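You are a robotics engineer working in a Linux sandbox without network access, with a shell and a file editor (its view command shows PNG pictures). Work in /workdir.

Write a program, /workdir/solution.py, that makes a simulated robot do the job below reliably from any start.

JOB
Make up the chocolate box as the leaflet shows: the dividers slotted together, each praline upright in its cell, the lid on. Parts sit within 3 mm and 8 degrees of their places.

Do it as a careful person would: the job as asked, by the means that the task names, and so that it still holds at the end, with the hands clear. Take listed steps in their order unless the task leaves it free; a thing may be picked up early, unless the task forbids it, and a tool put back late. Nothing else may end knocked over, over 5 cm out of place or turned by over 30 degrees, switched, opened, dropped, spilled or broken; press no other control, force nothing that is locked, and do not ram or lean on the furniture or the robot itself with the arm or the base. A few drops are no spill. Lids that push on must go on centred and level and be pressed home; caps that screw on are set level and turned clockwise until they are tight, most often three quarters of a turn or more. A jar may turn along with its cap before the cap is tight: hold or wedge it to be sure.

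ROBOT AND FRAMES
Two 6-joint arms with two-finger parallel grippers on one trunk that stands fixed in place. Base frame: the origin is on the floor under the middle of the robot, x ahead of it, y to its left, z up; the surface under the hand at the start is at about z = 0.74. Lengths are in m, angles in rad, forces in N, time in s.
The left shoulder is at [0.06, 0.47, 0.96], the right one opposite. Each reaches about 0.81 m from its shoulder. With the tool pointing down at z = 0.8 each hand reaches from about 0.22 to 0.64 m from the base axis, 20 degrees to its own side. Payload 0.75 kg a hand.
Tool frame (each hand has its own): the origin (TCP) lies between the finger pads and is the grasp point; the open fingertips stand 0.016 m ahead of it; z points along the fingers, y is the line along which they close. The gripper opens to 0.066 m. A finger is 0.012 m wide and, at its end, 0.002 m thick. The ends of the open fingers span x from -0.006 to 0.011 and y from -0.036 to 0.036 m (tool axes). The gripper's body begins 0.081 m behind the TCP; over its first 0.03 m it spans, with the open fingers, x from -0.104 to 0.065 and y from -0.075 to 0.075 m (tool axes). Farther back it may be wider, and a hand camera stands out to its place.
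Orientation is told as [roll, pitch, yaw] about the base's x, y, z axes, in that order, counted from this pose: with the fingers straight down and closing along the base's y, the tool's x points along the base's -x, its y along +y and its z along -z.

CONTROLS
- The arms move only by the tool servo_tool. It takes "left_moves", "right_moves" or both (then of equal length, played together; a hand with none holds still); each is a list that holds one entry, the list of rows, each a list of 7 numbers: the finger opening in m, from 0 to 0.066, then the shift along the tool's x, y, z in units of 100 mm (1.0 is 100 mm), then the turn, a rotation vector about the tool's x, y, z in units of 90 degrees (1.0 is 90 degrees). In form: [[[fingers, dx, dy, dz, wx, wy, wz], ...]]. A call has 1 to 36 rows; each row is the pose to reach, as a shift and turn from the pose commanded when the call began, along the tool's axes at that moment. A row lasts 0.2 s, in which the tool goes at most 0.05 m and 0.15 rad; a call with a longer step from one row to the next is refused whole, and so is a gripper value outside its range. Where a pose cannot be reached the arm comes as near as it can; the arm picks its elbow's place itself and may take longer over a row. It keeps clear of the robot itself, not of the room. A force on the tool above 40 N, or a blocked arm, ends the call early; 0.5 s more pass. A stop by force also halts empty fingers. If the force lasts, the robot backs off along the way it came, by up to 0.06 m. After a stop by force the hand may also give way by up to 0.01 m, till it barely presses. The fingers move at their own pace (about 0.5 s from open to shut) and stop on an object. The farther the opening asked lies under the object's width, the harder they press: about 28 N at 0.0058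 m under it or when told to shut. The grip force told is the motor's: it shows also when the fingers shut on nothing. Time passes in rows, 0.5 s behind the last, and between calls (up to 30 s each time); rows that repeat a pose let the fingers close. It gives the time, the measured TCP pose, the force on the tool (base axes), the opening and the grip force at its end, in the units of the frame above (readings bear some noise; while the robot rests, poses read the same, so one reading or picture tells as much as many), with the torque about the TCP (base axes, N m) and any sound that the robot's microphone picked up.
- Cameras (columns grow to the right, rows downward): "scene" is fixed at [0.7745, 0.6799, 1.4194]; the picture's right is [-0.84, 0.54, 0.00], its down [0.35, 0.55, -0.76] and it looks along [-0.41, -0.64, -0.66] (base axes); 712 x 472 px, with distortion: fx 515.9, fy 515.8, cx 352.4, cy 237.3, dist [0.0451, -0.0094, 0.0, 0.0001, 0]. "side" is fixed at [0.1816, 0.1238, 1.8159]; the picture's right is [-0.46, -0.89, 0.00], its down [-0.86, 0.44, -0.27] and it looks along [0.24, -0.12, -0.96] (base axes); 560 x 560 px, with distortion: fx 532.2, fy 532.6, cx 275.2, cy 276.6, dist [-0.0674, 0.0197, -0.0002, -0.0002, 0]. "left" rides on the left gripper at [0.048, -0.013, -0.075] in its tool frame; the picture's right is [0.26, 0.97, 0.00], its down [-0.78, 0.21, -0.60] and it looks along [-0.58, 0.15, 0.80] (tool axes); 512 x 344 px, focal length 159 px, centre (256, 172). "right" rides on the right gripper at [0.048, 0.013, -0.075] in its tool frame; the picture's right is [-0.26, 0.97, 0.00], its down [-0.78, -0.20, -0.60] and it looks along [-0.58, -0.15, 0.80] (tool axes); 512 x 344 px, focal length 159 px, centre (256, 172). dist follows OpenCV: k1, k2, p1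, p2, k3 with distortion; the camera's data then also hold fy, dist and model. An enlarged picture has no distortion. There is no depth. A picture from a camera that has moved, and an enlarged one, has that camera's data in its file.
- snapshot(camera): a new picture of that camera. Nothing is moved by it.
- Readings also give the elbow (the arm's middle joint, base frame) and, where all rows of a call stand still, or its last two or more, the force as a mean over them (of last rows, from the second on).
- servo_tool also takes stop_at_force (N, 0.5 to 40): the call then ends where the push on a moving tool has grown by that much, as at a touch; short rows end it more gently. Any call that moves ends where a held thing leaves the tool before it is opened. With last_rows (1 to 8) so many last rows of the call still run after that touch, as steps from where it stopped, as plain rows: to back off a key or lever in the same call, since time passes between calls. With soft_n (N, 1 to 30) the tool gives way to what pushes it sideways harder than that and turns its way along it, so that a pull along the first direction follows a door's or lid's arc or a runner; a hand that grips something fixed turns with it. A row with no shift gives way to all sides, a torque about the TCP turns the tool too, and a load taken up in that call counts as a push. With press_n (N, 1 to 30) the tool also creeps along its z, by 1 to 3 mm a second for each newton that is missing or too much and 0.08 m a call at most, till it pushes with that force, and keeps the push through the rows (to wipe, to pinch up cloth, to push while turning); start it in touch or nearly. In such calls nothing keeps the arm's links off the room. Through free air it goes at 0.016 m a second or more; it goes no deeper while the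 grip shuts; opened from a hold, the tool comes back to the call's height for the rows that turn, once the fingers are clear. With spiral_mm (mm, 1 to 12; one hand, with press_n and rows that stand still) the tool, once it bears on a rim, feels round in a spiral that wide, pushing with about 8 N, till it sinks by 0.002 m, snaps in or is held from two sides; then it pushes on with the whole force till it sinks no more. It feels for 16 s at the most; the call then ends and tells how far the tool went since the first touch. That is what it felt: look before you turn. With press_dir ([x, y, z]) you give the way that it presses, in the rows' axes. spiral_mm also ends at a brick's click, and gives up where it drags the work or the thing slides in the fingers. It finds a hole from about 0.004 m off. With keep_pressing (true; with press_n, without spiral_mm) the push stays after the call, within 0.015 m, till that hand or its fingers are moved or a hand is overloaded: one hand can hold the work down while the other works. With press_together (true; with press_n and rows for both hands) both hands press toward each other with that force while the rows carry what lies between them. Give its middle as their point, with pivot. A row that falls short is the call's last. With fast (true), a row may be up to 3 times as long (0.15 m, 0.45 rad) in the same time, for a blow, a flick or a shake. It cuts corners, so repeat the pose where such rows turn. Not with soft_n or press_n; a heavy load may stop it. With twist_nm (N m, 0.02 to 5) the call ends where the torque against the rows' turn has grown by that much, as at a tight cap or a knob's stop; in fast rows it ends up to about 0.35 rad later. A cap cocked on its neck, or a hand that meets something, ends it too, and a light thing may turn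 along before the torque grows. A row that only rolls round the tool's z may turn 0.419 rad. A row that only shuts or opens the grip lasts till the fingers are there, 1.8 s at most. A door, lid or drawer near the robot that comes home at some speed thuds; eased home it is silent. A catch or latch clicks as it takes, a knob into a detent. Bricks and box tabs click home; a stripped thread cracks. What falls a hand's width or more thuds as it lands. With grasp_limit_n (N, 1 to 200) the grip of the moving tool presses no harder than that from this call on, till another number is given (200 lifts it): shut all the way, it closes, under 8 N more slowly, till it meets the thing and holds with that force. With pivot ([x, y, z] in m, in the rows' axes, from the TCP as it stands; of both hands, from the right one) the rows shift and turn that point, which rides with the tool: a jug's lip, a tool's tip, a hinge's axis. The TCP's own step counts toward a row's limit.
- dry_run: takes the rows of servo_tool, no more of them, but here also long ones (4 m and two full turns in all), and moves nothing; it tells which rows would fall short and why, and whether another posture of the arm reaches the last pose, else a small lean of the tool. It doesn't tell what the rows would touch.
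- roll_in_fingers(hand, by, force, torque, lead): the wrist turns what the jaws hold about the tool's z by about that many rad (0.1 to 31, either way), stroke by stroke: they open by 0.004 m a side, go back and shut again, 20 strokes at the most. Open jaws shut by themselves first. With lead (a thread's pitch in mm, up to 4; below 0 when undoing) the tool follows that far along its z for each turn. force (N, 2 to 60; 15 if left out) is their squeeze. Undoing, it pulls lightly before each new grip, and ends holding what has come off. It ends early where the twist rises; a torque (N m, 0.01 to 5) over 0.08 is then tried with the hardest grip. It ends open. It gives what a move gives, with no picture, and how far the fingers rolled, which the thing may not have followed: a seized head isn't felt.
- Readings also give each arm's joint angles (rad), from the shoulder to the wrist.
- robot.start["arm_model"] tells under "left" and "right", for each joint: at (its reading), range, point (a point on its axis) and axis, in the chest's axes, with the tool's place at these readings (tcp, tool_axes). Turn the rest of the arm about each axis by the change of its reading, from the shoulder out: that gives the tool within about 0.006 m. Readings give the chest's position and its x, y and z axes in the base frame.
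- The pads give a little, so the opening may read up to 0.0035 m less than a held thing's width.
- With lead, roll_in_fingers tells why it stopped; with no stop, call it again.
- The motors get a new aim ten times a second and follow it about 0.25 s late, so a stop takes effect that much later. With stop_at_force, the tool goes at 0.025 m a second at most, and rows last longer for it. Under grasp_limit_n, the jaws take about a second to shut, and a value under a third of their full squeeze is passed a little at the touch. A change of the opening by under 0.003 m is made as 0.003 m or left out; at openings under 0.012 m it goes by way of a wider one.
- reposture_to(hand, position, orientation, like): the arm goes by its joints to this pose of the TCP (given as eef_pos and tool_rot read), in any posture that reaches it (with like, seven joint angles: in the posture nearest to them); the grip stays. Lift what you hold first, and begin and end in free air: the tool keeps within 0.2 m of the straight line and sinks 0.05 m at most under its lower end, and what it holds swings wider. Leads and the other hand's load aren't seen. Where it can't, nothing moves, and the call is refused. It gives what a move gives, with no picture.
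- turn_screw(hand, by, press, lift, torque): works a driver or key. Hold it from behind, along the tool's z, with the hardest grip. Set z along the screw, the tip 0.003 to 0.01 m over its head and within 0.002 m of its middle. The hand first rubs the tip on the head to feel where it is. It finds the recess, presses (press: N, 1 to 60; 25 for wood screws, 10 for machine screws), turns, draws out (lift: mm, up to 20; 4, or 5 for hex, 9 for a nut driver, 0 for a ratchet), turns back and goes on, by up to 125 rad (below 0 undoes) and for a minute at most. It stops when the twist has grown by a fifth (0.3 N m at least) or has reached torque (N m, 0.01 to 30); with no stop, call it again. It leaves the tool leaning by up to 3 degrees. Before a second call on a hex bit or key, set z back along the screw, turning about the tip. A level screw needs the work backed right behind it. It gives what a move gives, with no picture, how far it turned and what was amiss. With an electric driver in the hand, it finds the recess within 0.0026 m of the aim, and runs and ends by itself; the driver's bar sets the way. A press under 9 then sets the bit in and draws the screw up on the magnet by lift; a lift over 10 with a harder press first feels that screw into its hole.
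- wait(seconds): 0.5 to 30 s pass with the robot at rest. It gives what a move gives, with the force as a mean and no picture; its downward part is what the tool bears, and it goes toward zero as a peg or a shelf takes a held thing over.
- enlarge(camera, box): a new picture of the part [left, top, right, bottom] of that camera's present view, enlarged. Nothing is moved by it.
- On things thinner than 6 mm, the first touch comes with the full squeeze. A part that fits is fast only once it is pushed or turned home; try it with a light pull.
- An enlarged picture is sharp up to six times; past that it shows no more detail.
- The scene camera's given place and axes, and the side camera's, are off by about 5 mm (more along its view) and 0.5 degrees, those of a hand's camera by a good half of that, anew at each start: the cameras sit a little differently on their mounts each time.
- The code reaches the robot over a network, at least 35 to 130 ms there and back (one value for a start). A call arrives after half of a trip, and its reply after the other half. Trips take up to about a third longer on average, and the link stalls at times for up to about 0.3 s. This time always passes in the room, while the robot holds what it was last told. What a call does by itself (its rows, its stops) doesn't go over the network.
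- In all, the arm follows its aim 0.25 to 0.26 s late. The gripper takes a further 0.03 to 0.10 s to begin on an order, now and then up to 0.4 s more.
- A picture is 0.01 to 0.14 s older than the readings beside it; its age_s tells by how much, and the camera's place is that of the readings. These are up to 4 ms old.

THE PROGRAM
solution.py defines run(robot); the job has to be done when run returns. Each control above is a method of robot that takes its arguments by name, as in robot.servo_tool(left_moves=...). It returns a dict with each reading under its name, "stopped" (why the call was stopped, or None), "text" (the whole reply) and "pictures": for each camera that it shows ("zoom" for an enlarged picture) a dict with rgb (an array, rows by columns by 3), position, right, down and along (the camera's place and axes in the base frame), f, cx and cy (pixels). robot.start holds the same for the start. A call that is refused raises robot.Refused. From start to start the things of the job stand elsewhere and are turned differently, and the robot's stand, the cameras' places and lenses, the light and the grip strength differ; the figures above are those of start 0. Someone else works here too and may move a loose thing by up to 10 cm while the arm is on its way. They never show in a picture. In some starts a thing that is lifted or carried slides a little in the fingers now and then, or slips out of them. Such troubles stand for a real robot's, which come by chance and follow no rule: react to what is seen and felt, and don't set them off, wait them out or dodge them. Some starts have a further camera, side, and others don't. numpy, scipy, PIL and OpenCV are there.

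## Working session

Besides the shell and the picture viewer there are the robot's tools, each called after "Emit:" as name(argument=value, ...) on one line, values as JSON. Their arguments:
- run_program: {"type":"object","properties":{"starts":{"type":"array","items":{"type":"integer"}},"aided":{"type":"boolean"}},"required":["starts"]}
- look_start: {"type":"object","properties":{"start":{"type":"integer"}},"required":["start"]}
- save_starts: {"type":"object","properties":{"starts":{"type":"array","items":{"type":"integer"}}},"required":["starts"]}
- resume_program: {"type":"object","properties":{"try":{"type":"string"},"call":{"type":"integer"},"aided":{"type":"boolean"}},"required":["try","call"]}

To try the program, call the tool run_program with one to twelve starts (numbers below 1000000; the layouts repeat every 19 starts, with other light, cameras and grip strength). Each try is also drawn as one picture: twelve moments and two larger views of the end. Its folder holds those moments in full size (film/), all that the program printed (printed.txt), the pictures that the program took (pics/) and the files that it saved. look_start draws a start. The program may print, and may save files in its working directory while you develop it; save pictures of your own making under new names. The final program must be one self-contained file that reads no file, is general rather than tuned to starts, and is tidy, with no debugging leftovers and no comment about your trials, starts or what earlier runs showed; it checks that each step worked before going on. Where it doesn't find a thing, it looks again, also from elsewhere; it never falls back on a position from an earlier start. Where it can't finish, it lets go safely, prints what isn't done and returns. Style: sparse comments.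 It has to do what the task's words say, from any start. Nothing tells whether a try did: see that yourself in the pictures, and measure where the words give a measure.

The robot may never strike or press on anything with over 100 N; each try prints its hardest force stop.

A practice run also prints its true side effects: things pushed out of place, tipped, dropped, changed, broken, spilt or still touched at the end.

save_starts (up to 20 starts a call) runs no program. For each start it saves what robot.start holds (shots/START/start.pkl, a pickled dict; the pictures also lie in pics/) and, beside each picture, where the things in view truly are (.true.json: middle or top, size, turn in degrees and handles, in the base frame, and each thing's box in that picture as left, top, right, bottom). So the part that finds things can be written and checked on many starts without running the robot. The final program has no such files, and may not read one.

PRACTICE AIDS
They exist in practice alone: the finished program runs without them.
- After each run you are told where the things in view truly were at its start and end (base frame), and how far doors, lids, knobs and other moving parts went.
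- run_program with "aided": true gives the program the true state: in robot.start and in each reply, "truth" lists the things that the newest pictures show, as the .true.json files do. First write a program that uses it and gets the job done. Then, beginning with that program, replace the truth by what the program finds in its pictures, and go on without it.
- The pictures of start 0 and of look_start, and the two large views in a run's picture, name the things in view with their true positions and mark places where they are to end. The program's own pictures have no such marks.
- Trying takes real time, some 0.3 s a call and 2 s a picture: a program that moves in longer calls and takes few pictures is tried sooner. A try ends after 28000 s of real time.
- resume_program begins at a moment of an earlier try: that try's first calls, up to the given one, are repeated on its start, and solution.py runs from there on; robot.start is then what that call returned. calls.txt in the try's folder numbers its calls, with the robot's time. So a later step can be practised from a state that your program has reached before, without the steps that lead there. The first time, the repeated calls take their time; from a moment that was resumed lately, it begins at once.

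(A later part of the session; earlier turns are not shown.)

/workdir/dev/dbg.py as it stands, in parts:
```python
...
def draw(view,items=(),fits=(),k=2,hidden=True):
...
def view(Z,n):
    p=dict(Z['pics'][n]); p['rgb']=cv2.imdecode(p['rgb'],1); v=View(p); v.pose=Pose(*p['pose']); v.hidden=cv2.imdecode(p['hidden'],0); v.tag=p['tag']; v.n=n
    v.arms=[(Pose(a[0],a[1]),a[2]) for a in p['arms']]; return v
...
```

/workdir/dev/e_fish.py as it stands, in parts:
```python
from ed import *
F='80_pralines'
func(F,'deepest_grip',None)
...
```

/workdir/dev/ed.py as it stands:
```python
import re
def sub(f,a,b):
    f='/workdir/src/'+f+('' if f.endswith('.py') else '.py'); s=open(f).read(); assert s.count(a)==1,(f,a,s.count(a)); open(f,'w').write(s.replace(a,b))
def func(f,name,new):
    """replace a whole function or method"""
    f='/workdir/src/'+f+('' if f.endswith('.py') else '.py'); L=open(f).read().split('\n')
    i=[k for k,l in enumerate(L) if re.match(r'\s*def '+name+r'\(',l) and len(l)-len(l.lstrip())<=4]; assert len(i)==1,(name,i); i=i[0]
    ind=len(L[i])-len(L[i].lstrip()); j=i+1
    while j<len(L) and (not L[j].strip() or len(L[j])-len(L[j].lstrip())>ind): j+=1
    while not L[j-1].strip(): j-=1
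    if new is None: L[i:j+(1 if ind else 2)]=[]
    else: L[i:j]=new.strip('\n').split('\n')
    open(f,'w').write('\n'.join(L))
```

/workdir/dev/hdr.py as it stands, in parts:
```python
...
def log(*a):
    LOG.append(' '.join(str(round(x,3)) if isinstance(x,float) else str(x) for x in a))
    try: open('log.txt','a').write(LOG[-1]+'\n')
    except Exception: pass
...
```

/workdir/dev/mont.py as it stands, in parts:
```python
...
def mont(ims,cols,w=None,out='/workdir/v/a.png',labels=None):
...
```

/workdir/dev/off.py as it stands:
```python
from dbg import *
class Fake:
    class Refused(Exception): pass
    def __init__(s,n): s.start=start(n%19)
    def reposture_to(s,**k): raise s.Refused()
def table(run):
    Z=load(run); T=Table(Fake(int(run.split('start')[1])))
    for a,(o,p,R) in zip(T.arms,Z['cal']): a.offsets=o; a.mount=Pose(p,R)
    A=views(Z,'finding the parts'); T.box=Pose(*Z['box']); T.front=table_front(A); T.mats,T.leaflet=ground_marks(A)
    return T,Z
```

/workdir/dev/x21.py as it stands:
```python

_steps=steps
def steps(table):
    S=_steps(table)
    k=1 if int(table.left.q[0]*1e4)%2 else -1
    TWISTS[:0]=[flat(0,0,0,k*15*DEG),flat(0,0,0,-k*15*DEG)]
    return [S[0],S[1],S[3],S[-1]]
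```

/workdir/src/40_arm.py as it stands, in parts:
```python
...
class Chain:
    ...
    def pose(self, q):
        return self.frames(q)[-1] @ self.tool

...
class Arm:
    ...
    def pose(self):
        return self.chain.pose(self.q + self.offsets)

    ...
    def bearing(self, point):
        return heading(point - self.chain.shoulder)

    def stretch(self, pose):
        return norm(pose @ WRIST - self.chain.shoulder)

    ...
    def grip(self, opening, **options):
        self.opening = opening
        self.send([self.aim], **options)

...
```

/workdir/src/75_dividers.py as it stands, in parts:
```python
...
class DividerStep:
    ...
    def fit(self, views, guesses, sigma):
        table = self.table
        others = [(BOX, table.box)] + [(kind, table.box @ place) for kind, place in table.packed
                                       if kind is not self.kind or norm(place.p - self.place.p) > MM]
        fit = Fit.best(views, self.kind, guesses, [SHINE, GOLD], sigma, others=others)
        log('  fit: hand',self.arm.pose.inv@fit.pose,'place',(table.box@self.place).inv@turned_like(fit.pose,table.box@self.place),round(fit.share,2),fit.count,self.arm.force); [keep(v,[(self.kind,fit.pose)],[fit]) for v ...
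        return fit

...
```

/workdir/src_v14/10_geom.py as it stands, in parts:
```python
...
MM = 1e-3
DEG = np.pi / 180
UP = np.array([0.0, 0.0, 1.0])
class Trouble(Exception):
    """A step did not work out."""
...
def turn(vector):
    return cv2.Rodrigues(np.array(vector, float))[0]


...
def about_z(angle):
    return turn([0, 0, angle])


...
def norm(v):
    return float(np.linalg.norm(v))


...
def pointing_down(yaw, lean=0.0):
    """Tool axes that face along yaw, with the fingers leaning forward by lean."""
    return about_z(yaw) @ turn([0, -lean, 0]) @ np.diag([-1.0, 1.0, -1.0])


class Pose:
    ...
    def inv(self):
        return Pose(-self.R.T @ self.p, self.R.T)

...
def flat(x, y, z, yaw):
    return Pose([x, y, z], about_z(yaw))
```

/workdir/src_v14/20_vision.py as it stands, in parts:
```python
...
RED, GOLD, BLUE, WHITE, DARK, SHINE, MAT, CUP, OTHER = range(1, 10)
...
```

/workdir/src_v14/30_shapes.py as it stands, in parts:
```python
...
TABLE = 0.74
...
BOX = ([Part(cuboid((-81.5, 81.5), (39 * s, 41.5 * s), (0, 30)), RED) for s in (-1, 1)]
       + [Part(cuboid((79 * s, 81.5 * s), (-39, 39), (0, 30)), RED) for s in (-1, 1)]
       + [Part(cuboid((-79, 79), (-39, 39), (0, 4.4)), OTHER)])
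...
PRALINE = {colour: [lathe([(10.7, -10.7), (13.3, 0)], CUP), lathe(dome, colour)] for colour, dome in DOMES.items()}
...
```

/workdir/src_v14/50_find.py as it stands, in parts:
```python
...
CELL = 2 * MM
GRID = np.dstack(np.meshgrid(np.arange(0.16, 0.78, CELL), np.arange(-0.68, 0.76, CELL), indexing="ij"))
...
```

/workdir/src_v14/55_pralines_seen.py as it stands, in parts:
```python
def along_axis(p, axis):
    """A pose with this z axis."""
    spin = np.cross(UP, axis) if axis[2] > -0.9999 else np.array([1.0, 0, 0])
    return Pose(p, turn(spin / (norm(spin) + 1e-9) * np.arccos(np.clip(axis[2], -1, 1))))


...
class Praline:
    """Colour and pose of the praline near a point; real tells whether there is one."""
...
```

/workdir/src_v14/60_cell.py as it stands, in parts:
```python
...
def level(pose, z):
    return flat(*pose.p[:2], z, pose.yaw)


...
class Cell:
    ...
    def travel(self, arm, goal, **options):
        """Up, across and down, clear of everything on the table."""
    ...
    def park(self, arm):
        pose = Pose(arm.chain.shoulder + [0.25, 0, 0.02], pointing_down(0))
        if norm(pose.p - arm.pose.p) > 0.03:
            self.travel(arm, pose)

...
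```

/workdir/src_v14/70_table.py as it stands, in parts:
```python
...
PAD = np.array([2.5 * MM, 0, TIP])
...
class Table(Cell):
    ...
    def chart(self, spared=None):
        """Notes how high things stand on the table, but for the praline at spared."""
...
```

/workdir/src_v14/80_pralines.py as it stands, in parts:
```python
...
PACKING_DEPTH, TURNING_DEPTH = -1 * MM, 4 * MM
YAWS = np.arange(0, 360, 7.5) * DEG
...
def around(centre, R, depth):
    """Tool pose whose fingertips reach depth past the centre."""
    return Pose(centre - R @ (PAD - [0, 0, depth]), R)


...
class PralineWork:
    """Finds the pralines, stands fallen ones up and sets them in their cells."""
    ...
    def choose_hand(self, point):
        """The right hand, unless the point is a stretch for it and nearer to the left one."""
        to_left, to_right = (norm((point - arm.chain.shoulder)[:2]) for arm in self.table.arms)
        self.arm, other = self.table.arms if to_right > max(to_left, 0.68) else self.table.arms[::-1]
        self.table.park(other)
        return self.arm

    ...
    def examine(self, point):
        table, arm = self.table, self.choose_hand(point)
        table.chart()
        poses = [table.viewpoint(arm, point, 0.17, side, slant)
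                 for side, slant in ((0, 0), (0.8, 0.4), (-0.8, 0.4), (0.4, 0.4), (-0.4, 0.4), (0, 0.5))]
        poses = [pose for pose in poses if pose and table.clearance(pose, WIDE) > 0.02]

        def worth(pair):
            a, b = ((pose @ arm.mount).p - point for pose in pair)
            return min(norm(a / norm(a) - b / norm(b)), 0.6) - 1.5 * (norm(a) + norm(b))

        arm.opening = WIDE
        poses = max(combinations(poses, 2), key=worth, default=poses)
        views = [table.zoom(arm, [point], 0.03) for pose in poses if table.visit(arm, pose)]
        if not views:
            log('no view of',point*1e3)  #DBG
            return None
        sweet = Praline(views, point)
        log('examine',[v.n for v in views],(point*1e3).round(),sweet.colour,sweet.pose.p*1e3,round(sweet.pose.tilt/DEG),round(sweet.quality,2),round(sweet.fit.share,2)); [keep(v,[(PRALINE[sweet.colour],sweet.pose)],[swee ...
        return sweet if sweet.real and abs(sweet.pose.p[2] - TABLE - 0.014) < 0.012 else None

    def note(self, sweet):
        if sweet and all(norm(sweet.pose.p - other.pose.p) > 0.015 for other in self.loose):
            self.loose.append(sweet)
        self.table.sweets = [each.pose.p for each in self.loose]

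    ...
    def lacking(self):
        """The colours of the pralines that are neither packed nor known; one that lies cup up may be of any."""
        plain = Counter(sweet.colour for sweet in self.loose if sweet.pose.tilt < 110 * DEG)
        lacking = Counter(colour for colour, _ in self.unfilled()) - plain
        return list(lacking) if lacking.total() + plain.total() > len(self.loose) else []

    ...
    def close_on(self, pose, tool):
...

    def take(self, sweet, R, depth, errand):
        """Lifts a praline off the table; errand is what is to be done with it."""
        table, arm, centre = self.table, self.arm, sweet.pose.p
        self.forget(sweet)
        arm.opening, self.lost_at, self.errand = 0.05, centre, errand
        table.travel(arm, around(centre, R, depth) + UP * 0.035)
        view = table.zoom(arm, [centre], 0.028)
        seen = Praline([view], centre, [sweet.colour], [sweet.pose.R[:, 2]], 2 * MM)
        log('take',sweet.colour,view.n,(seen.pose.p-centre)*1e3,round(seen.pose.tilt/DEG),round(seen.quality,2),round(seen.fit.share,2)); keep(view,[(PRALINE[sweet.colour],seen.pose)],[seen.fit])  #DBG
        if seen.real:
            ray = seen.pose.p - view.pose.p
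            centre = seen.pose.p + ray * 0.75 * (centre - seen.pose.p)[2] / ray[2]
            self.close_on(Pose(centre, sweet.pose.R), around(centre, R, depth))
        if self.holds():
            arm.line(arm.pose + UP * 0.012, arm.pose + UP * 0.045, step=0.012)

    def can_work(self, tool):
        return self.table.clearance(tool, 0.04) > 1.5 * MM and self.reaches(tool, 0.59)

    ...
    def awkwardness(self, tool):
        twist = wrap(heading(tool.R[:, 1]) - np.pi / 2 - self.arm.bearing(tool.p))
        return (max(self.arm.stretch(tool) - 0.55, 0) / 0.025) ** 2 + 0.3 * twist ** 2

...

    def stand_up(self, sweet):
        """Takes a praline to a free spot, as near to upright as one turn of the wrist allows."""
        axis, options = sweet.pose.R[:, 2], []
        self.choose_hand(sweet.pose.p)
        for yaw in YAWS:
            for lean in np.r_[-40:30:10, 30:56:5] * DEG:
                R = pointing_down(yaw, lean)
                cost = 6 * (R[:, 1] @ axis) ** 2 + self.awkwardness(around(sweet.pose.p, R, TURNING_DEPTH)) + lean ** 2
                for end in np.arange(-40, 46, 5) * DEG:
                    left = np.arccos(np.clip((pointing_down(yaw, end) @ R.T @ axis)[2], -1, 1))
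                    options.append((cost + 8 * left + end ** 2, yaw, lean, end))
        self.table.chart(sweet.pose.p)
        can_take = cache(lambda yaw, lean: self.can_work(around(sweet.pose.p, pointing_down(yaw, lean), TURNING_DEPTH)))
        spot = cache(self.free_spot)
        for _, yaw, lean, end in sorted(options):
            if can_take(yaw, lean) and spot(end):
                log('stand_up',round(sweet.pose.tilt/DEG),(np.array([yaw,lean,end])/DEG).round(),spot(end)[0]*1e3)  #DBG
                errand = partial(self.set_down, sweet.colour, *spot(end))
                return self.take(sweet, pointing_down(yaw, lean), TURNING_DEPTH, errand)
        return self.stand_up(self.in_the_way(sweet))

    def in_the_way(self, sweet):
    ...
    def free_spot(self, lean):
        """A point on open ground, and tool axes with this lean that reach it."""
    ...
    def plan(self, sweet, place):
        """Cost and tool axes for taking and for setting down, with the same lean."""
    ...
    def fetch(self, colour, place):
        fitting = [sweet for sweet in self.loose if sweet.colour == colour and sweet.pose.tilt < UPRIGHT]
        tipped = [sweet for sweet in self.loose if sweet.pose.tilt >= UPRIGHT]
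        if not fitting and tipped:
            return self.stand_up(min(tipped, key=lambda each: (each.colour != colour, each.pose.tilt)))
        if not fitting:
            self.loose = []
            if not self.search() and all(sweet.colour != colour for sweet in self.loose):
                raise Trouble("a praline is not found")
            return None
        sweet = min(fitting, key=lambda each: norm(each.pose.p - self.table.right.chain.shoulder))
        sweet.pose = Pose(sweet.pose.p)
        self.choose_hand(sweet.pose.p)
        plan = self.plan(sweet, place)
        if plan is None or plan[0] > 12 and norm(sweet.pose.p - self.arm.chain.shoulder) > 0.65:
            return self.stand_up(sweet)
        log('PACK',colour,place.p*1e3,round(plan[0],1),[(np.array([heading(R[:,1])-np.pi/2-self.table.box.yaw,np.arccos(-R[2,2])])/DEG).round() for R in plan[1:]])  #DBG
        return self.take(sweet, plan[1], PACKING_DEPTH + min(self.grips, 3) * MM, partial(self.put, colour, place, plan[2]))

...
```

```bash
cd /workdir/dev; cat > cramp.py <<'EOF'
from off import *
import types,builtins
from multiprocessing import Pool
def job(run):
    import dbg; dbg.log=lambda *a:None
    T,Z=table(run); T.box=level(T.box,TABLE); T.park=lambda a:None; T.lid=None
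    W=PralineWork(T); got=[]; W.take=lambda s,R,d,e: got.append((R,d))
    rng=np.random.default_rng(1); out=''; fails=[]
    spots=[(x,s*(41.5+g)) for x in(-70,-35,0,35,70) for s in(-1,1) for g in(11.5,16)]+[(s*(81.5+g),y) for y in(-30,0,30) for s in(-1,1) for g in(11.5,16)]
    n=0
    for x,y in spots:
        p=T.box@np.array([x,y,12.5])*[1,1,1] if 0 else T.box@(np.array([x,y,12.5])*MM)
        at=np.round((p[:2]-GRID[0,0])/CELL).astype(int)
        if T.front[at[0],at[1]]<0.002: continue
        a=rng.uniform(0,6.28); t=rng.choice([0,90,130,180])*DEG
        s=types.SimpleNamespace(colour=RED,pose=along_axis(p,np.array([np.cos(a)*np.sin(t),np.sin(a)*np.sin(t),np.cos(t)])))
        W.loose=[]; W.note(s); n+=1
        try: W.stand_up(s)
        except Trouble as e: fails.append((x,y,(p[:2]*1e3).round().tolist()))
    return run,T.box,n,fails
if __name__=='__main__':
    for r in Pool(4).imap(job,['053_start246','053_start245','053_start242','053_start243','053_start248','052_start239','052_start234','053_start249']): print(r[0],r[1],r[2],len(r[3]),r[3])
EOF
nproc; time python3 cramp.py 2>&1 | cut -c1-420 | tail -20; python3 - <<'EOF'
from off import *
T,Z=table('053_start246'); V=[view(Z,183),view(Z,184)]; pt=np.array([.418,.02,.754])
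red=(PRALINE[RED],Pose([.4448,.0113,.751]))
for o in ([],[(BOX,T.box)],[(BOX,T.box),red]):
    s=Praline(V,pt,others=o); print(s.colour,s.pose.p*1e3,round(s.pose.tilt/DEG),s.quality,s.fit.share,s.real)
mont([draw(v,k=1,hidden=False) for v in V],2,w=500)
EOF
```

```text
2
053_start246 <[357.2 108.3 740. ] [  0.    0.  -29.9]> 32 11 [(-70, -53.0, [270.0, 97.0]), (-70, -57.5, [268.0, 93.0]), (-35, -53.0, [300.0, 80.0]), (-93.0, -30, [262.0, 129.0]), (-97.5, -30, [258.0, 131.0]), (93.0, -30, [423.0, 36.0]), (97.5, -30, [427.0, 34.0]), (-93.0, 0, [277.0, 155.0]), (-97.5, 0, [273.0, 157.0]), (93.0, 0, [438.0, 62.0]), (97.5, 0, [442.0, 60.0])]
053_start245 <[292.3  28.6 740. ] [  0.    0.  -67.3]> 32 22 [(-70, -53.0, [216.0, 73.0]), (-70, -57.5, [212.0, 71.0]), (-70, 53.0, [314.0, 114.0]), (-70, 57.5, [318.0, 115.0]), (-35, -53.0, [230.0, 40.0]), (-35, -57.5, [226.0, 39.0]), (-35, 53.0, [328.0, 81.0]), (-35, 57.5, [332.0, 83.0]), (0, -53.0, [243.0, 8.0]), (0, -57.5, [239.0, 6.0]), (0, 53.0, [341.0, 49.0]), (0, 57.5, [345.0, 51.0]), (35, -53.0, [257.0, -24.
053_start242 <[314.1   2.7 740. ] [ -0.  -0. -91.]> 32 14 [(-70, 53.0, [368.0, 72.0]), (-70, 57.5, [373.0, 72.0]), (-35, -53.0, [262.0, 39.0]), (-35, -57.5, [257.0, 39.0]), (-35, 53.0, [368.0, 37.0]), (-35, 57.5, [372.0, 37.0]), (0, -53.0, [261.0, 4.0]), (0, -57.5, [257.0, 4.0]), (35, -53.0, [261.0, -31.0]), (35, -57.5, [256.0, -31.0]), (-93.0, 0, [316.0, 96.0]), (-97.5, 0, [316.0, 100.0]), (-93.0, 30, [346.0, 95.0])
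053_start243 <[344.7  93.1 740. ] [  0.   0. -46.]> 32 16 [(-70, -53.0, [258.0, 107.0]), (-70, -57.5, [255.0, 104.0]), (-35, -53.0, [282.0, 81.0]), (-35, -57.5, [279.0, 78.0]), (0, -53.0, [307.0, 56.0]), (35, 53.0, [407.0, 105.0]), (35, 57.5, [410.0, 108.0]), (70, 53.0, [431.0, 80.0]), (70, 57.5, [435.0, 83.0]), (-93.0, -30, [259.0, 139.0]), (-97.5, -30, [255.0, 142.0]), (-93.0, 0, [280.0, 160.0]), (-97.5, 0, [277.0,
053_start248 <[362.2  50.6 740. ] [  0.    0.  -89.4]> 32 10 [(-70, -53.0, [308.0, 120.0]), (-70, -57.5, [304.0, 120.0]), (-35, 53.0, [415.0, 86.0]), (-35, 57.5, [419.0, 86.0]), (0, 53.0, [415.0, 51.0]), (0, 57.5, [420.0, 51.0]), (35, 53.0, [416.0, 16.0]), (35, 57.5, [420.0, 16.0]), (-93.0, -30, [331.0, 143.0]), (-97.5, -30, [331.0, 148.0])]
052_start239 <[322.6  75.6 740. ] [  0.    0.  -30.1]> 32 26 [(-70, -53.0, [235.0, 65.0]), (-70, -57.5, [233.0, 61.0]), (-70, 53.0, [289.0, 157.0]), (-70, 57.5, [291.0, 160.0]), (-35, -53.0, [266.0, 47.0]), (-35, -57.5, [264.0, 43.0]), (-35, 53.0, [319.0, 139.0]), (-35, 57.5, [321.0, 143.0]), (0, -53.0, [296.0, 30.0]), (0, 53.0, [349.0, 121.0]), (0, 57.5, [351.0, 125.0]), (35, -53.0, [326.0, 12.0]), (35, 53.0, [380.0
052_start234 <[393.3  77.1 740. ] [  0.    0.  -29.2]> 31 10 [(-93.0, -30, [298.0, 96.0]), (93.0, -30, [460.0, 5.0]), (97.5, -30, [464.0, 3.0]), (-93.0, 0, [312.0, 122.0]), (-97.5, 0, [308.0, 125.0]), (93.0, 0, [474.0, 32.0]), (97.5, 0, [478.0, 29.0]), (-93.0, 30, [327.0, 149.0]), (-97.5, 30, [323.0, 151.0]), (93.0, 30, [489.0, 58.0])]
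053_start249 <[306.9  28.7 740. ] [ -0.   -0.  -90.2]> 32 19 [(-70, -53.0, [254.0, 99.0]), (-70, -57.5, [250.0, 99.0]), (-70, 53.0, [360.0, 98.0]), (-70, 57.5, [365.0, 98.0]), (-35, -53.0, [254.0, 64.0]), (-35, -57.5, [250.0, 64.0]), (-35, 53.0, [360.0, 63.0]), (-35, 57.5, [365.0, 63.0]), (0, -53.0, [254.0, 29.0]), (0, -57.5, [249.0, 29.0]), (0, 53.0, [360.0, 28.0]), (35, -53.0, [254.0, -6.0]), (35, -57.5, [249.0, -6
anchor left [0. 0. 0. 0. 0. 0.] [[0.0, 0.0, 0.0, 0.0, 0.0, 0.0], [0.0, 0.0, 0.0, 0.0, 0.0, 0.0]] None
anchor right [0. 0. 0. 0. 0. 0.] [[0.0, 0.0, 0.0, 0.0, 0.0, 0.0], [0.0, 0.0, 0.0, 0.0, 0.0, 0.0]] None
1 [409.42  28.9  754.86] 58 0.77027816 0.13333333333333333 False
1 [409.1   27.21 754.84] 66 0.48741588 0.1951219512195122 False
1 [409.12  27.23 754.82] 66 0.4735482 0.2 False
real	0m48.188s
user	1m33.913s
sys	0m0.954s
```

```bash
cd /workdir/dev; cat > cramp2.py <<'EOF'
from off import *
import types
from multiprocessing import Pool
def job(run):
    import dbg; dbg.log=lambda *a:None
    T,Z=table(run); T.box=level(T.box,TABLE); T.park=lambda a:None; T.lid=None
    W=PralineWork(T)
    spots=[(x,s*(41.5+g)) for x in(-70,-35,0,35,70) for s in(-1,1) for g in(11.5,)]+[(s*(81.5+g),y) for y in(-30,0,30) for s in(-1,1) for g in(11.5,)]
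    res=[]
    for x,y in spots:
        p=T.box@(np.array([x,y,12.5])*MM); T.sweets=[p]; T.chart(p)
        def ok(asides,rolls,depth):
            for W.arm in T.arms:
                for a in asides:
                  for roll in rolls:
                    for yaw in YAWS:
                        for lean in np.r_[-40:41:10]*DEG:
                            R=pointing_down(yaw,lean)@turn([roll*DEG,0,0]); t=around(p+R[:,0]*a*MM,R,depth*MM)
                            if W.arm.stretch(t)<.59 and W.can_work(t): return 1
            return 0
        r=[ok([0],[0],4)]
        r.append(r[-1] or ok([0,4,-4],[0],2))
        r.append(r[-1] or ok([0,4,-4],[-10,10],2))
        r.append(r[-1] or ok([0,4,-4],[-20,20],2))
        res.append((r,x,y,(p[:2]*1e3).round().tolist()))
    return run,len(res),np.sum([r[0] for r in res],0),[r[1:] for r in res if not r[0][-1]]
if __name__=='__main__':
    for r in Pool(2).imap(job,['053_start246','053_start245','053_start242','053_start243','053_start248','052_start239','052_start234','053_start249']): print(*r)
EOF
time python3 cramp2.py 2>&1 | cut -c1-320 | tail -20
```

```text
053_start246 16 [12 15 15 16] []
053_start245 16 [ 9 11 12 13] [(-35, -53.0, [230.0, 40.0]), (0, -53.0, [243.0, 8.0]), (35, -53.0, [257.0, -24.0])]
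053_start242 16 [13 14 14 14] [(0, -53.0, [261.0, 4.0]), (35, -53.0, [261.0, -31.0])]
053_start243 16 [10 14 15 16] []
053_start248 16 [15 16 16 16] []
052_start239 16 [ 9 12 14 14] [(-70, -53.0, [235.0, 65.0]), (-93.0, 0, [242.0, 122.0])]
052_start234 16 [13 15 15 16] []
053_start249 16 [13 16 16 16] []
real	0m30.457s
user	0m56.126s
sys	0m0.832s
```

View /workdir/v/a.png

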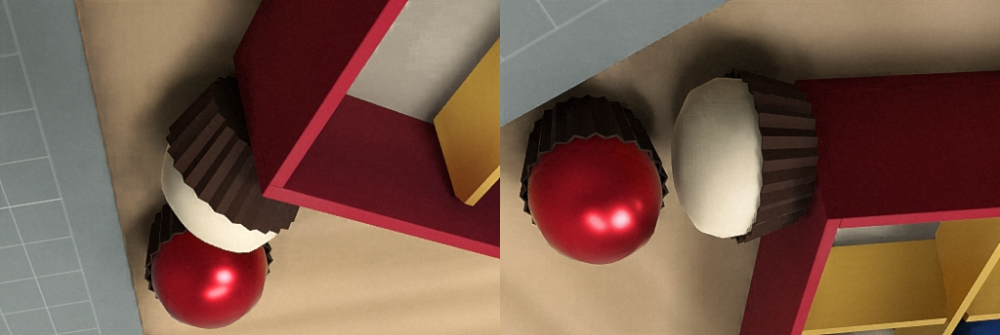

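```bash
cd /workdir; cp -r src src_v15; cd dev; cat > e_cramp.py <<'EOF'
from ed import *
F='80_pralines'
func(F,'around','''
def around(centre, R, depth, aside=0):
    """Tool pose whose fingertips reach depth past the centre, and stand so far aside of it."""
    return Pose(centre - R @ (PAD - [aside, 0, depth]), R)
''')
sub(F,'def take(self, sweet, R, depth, errand):','def take(self, sweet, errand, *grip):')
sub(F,'"""Lifts a praline off the table; errand is what is to be done with it."""','"""Lifts a praline off the table, with a grip as for around; errand is what is to be done with it."""')
sub(F,'table.travel(arm, around(centre, R, depth) + UP * 0.035)','table.travel(arm, around(centre, *grip) + UP * 0.035)')
sub(F,'[sweet.pose.R[:, 2]], 2 * MM)','[sweet.pose.R[:, 2]], 2 * MM, [(BOX, table.box)])')
sub(F,'self.close_on(Pose(centre, sweet.pose.R), around(centre, R, depth))','self.close_on(Pose(centre, sweet.pose.R), around(centre, *grip))')
sub(F,'return self.take(sweet, pointing_down(yaw, lean), TURNING_DEPTH, errand)','return self.take(sweet, errand, pointing_down(yaw, lean), TURNING_DEPTH)')
sub(F,'return self.take(sweet, plan[1], PACKING_DEPTH + min(self.grips, 3) * MM, partial(self.put, colour, place, plan[2]))',
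      'return self.take(sweet, partial(self.put, colour, place, plan[2]), plan[1], PACKING_DEPTH + min(self.grips, 3) * MM)')
sub(F,'def stand_up(self, sweet):','def stand_up(self, sweet, stuck=()):')
sub(F,'        return self.stand_up(self.in_the_way(sweet))\n','        return self.pick_out(sweet, [*stuck, sweet])\n')
func(F,'in_the_way','''
    def pick_out(self, sweet, stuck):
        """Takes a hemmed-in praline to a free spot by any grip of either hand, or else the one that is in the way."""
        table, options = self.table, []
        for self.arm, yaw, lean, roll in product(table.arms, YAWS, np.arange(-4, 5) * 10 * DEG, np.arange(-2, 3) * 10 * DEG):
            R = pointing_down(yaw, lean) @ turn([roll, 0, 0])
            cost = self.awkwardness(around(sweet.pose.p, R, 0)) + lean ** 2 + 20 * roll ** 2
            options += [(cost + abs(aside) / 4, self.arm, (R, 2 * MM, aside * MM)) for aside in (0, -4, 4)]
        for _, self.arm, grip in sorted(options, key=lambda option: option[0]):
            if self.can_work(around(sweet.pose.p, *grip)):
                log('PICK_OUT',self.arm.side,sweet.colour,table.box.inv@sweet.pose.p*1e3,round(sweet.pose.tilt/DEG),(np.arcsin(grip[0][2,:2])/DEG).round(),grip[2]*1e3)  #DBG
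                table.park(table.right if self.arm is table.left else table.left)
                return self.take(sweet, partial(self.set_down, sweet.colour, *self.free_spot(0)), *grip)
        return self.stand_up(self.in_the_way(sweet, stuck), stuck)

    def in_the_way(self, sweet, stuck):
        """The praline that lies right beside this one, or where the leaning hand has to be."""
        hand = sweet.pose.p - about_z(self.choose_hand(sweet.pose.p).bearing(sweet.pose.p)) @ [0.08, 0, 0]
        distances = {each: min(norm(each.pose.p - hand), 2 * norm(each.pose.p - sweet.pose.p))
                     for each in self.loose if each not in stuck}
        log('IN_THE_WAY',self.table.box.inv@sweet.pose.p*1e3,list(distances.values()))  #DBG
        if min(distances.values(), default=1) > 0.1:
            raise Trouble("a praline is out of reach")
        return min(distances, key=distances.get)
''')
sub(F,'''        sweet = Praline(views, point)
''','''        sweet = Praline(views, point)
        if not sweet.real and 0 < len(self.lacking()) < 3:
            sweet = Praline(views, point, self.lacking(), others=[(BOX, table.box)])
''')
EOF
python3 e_cramp.py; sed -i 's/W.take=lambda s,R,d,e: got.append((R,d))/W.take=lambda s,e,*g: got.append(g)/' cramp.py; time python3 cramp.py 2>&1 | cut -c1-320 | tail; python3 - <<'EOF'
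from off import *
import types
T,Z=table('053_start246'); V=[view(Z,183),view(Z,184)]; pt=np.array([.418,.02,.754])
T.box=flat(.359,.095,TABLE,149*DEG); T.lid=None
for o in ([],[(BOX,T.box)]):
    s=Praline(V,pt,[WHITE],others=o); print(s.colour,s.pose.p*1e3,round(s.pose.tilt/DEG),s.quality,s.fit.share,s.real)
T.park=lambda a:None; W=PralineWork(T); W.take=lambda s,e,*g: print('take',s.colour,W.arm.side,g[1:])
class S:
    def __init__(s,c,p): s.colour,s.pose=c,p
w=S(WHITE,s.pose); W.note(w); W.note(S(RED,Pose([.4448,.0113,.751]))); t=time.time(); W.stand_up(w); print(time.time()-t)
EOF
sed -n 1,30p x21.py 2>/dev/null | head -5; ls x*.py
```

```text
053_start246 <[357.2 108.3 740. ] [  0.    0.  -29.9]> 32 0 []
053_start245 <[292.3  28.6 740. ] [  0.    0.  -67.3]> 32 4 [(-35, -53.0, [230.0, 40.0]), (-35, -57.5, [226.0, 39.0]), (0, -53.0, [243.0, 8.0]), (35, -53.0, [257.0, -24.0])]
053_start242 <[314.1   2.7 740. ] [ -0.  -0. -91.]> 32 2 [(0, -53.0, [261.0, 4.0]), (35, -53.0, [261.0, -31.0])]
053_start243 <[344.7  93.1 740. ] [  0.   0. -46.]> 32 0 []
053_start248 <[362.2  50.6 740. ] [  0.    0.  -89.4]> 32 0 []
052_start239 <[322.6  75.6 740. ] [  0.    0.  -30.1]> 32 2 [(-70, -53.0, [235.0, 65.0]), (-93.0, 0, [242.0, 122.0])]
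052_start234 <[393.3  77.1 740. ] [  0.    0.  -29.2]> 31 0 []
053_start249 <[306.9  28.7 740. ] [ -0.   -0.  -90.2]> 32 0 []
anchor left [0. 0. 0. 0. 0. 0.] [[0.0, 0.0, 0.0, 0.0, 0.0, 0.0], [0.0, 0.0, 0.0, 0.0, 0.0, 0.0]] None
anchor right [0. 0. 0. 0. 0. 0.] [[0.0, 0.0, 0.0, 0.0, 0.0, 0.0], [0.0, 0.0, 0.0, 0.0, 0.0, 0.0]] None
4 [418.73  17.52 753.21] 84 0.4833235 0.6939890710382514 True
4 [418.76  17.5  753.21] 84 0.48451644 0.7777777777777778 True
PICK_OUT right 4 [-91.15  35.65  13.21] 84 [-10. -10.] 0.0
take 4 right (0.002, 0.0)
0.9072155952453613

_steps=steps
def steps(table):
    S=_steps(table)
    k=1 if int(table.left.q[0]*1e4)%2 else -1
x1.py
x10.py
x11.py
x12.py
x13.py
x2.py
x20.py
x21.py
x22.py
x3.py
x4.py
x5.py
x6.py
x7.py
x8.py
x9.py
real	1m28.734s
user	2m53.559s
sys	0m0.865s
```

```bash
cd /workdir && ls && ls dev && cat dev/x22.py && cat build.py && wc -l src/*
```

```text
build.py
dev
final_v1.py
final_v2.py
pics
runs
shots
solution.py
src
src_v1
src_v10
src_v11
src_v12
src_v13
src_v14
src_v15
src_v2
src_v3
src_v4
src_v5
src_v6
src_v7
src_v8
src_v9
start0
truth.py
v
b.py
b1.py
b2.py
b3.py
b4.py
b5.py
b6.py
b7.py
b8.py
base0.py
cal.pkl
chk.py
cramp.py
cramp2.py
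cup4.pkl
dbg.py
e1.py
e2.py
e30.py
e31.py
e32.py
e33.py
e34.py
e35.py
e36.py
e37.py
e60.py
e61.py
e62.py
e63.py
e70.py
e71.py
e72.py
e_cramp.py
e_fish.py
e_lid.py
e_lid2.py
e_lid3.py
e_long.py
e_mask.py
e_roll.py
e_run.py
e_tidy.py
e_tidy2.py
e_tint.py
ed.py
ex.pkl
fl.py
hdr.py
held.pkl
held5.pkl
held_res0.pkl
held_res1.pkl
kin0.py
l1.py
l2.py
l3.py
lg.sh
lid.pkl
m0.py
mk_ex.py
mk_held.py
mk_lid.py
mont.py
n1.py
n2.py
n3.py
off.py
p1.py
p2.py
p3.py
p4.py
p5.py
p6.py
p7.py
p8.py
r027.txt
r035.txt
r037.txt
r040.txt
r041.txt
r043.txt
r050.txt
r052.txt
see.py
st.py
st.sh
st2.py
st3.py
sw11.pkl
sw15.pkl
t1.py
t2.py
t3.py
t4.py
t41.py
t5.py
t6.py
t7.py
t8.py
t_cup.py
t_cup2.py
t_cup3.py
t_cup4.py
t_cup5.py
t_dark.py
t_held.py
t_held2.py
t_held3.py
t_held4.py
t_held5.py
t_lid.py
t_lid2.py
t_lid3.py
t_lid4.py
t_n.py
t_s.py
t_s2.py
t_s3.py
t_stray0.py
t_stray1.py
t_stray2.py
tb.py
tint.pkl
u1.py
u2.py
u3.py
u4.py
u5.py
u6.py
u7.py
v1.py
v2.py
vis0.py
w1.py
w2.py
w3.py
x1.py
x10.py
x11.py
x12.py
x13.py
x2.py
x20.py
x21.py
x22.py
x3.py
x4.py
x5.py
x6.py
x7.py
x8.py
x9.py

_put=PralineWork.put
_drops=[]
def _drop_put(self,colour,place,R):
    table,arm=self.table,self.arm
    k=8-len(self.unfilled())
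    rng=np.random.default_rng(int(abs(table.right.q[0])*1e6))
    if k not in _drops:
        _drops.append(k)
        own=rng.random()<0.2
        at=place.p+np.r_[rng.normal(0,0.005,2),0] if own else FILLING[rng.integers(8)][1].p+np.r_[rng.uniform(-.013,.013,2),0]
        goal=Pose(table.box@at+UP*rng.uniform(.04,.055)-R@self.held.p,R)
        if arm.can(goal,.6):
            arm.carry(goal)
            arm.grip(0.04)
            log('DROP',k,colour,(at*1e3).round(),own)
            self.delivered=own
            raise Stopped('dropped')
    return _put(self,colour,place,R)
PralineWork.put=_drop_put
_search=PralineWork.search
def _quick(self,near=None):
    table=self.table
    if near is not None and self.lost_at is not None and table.packed:
        T=_truth(table) or []
        inside=[t for t in T if 'praline' in t['name'] and (np.abs((table.box.inv@np.array(t['centre']))[:2])<[.08,.04]).all()]
        if len(inside)>8-len(self.unfilled()): return False
    return _search(self,near)
PralineWork.search=_quick
_unfilled=PralineWork.unfilled
_steps=steps
def steps(table):
    S=_steps(table); sweets=S[2][1].__self__
    def some():
        order=np.random.default_rng(int(abs(table.right.q[0])*1e6)).permutation(8)[:4]
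        for k in order: sweets.pack(*FILLING[k])
    return S[:-3]+[('the pralines',some)]
"""build.py [dev|final] [extra files]: joins src/*.py into solution.py; #DBG lines are for development only."""
import sys,glob
mode=sys.argv[1]; fs=sorted(glob.glob('/workdir/src/*.py'))
txt=[open(f).read() for f in fs]
if mode=='final':
    out=''.join(l for l in ''.join(txt).splitlines(True) if '#DBG' not in l).rstrip()+'\n'
else:
    out=txt[0]+open('/workdir/dev/hdr.py').read()+''.join(txt[1:])+''.join(open(f).read() for f in sys.argv[2:])
open('/workdir/solution.py','w').write(out); compile(out,'s','exec'); print(len(out.splitlines()),'lines')
    95 src/10_geom.py
   213 src/20_vision.py
    94 src/30_shapes.py
   251 src/40_arm.py
   150 src/50_find.py
    89 src/55_pralines_seen.py
   193 src/60_cell.py
   296 src/70_table.py
   272 src/75_dividers.py
   478 src/80_pralines.py
   196 src/85_lid.py
    68 src/90_run.py
  2395 total
```

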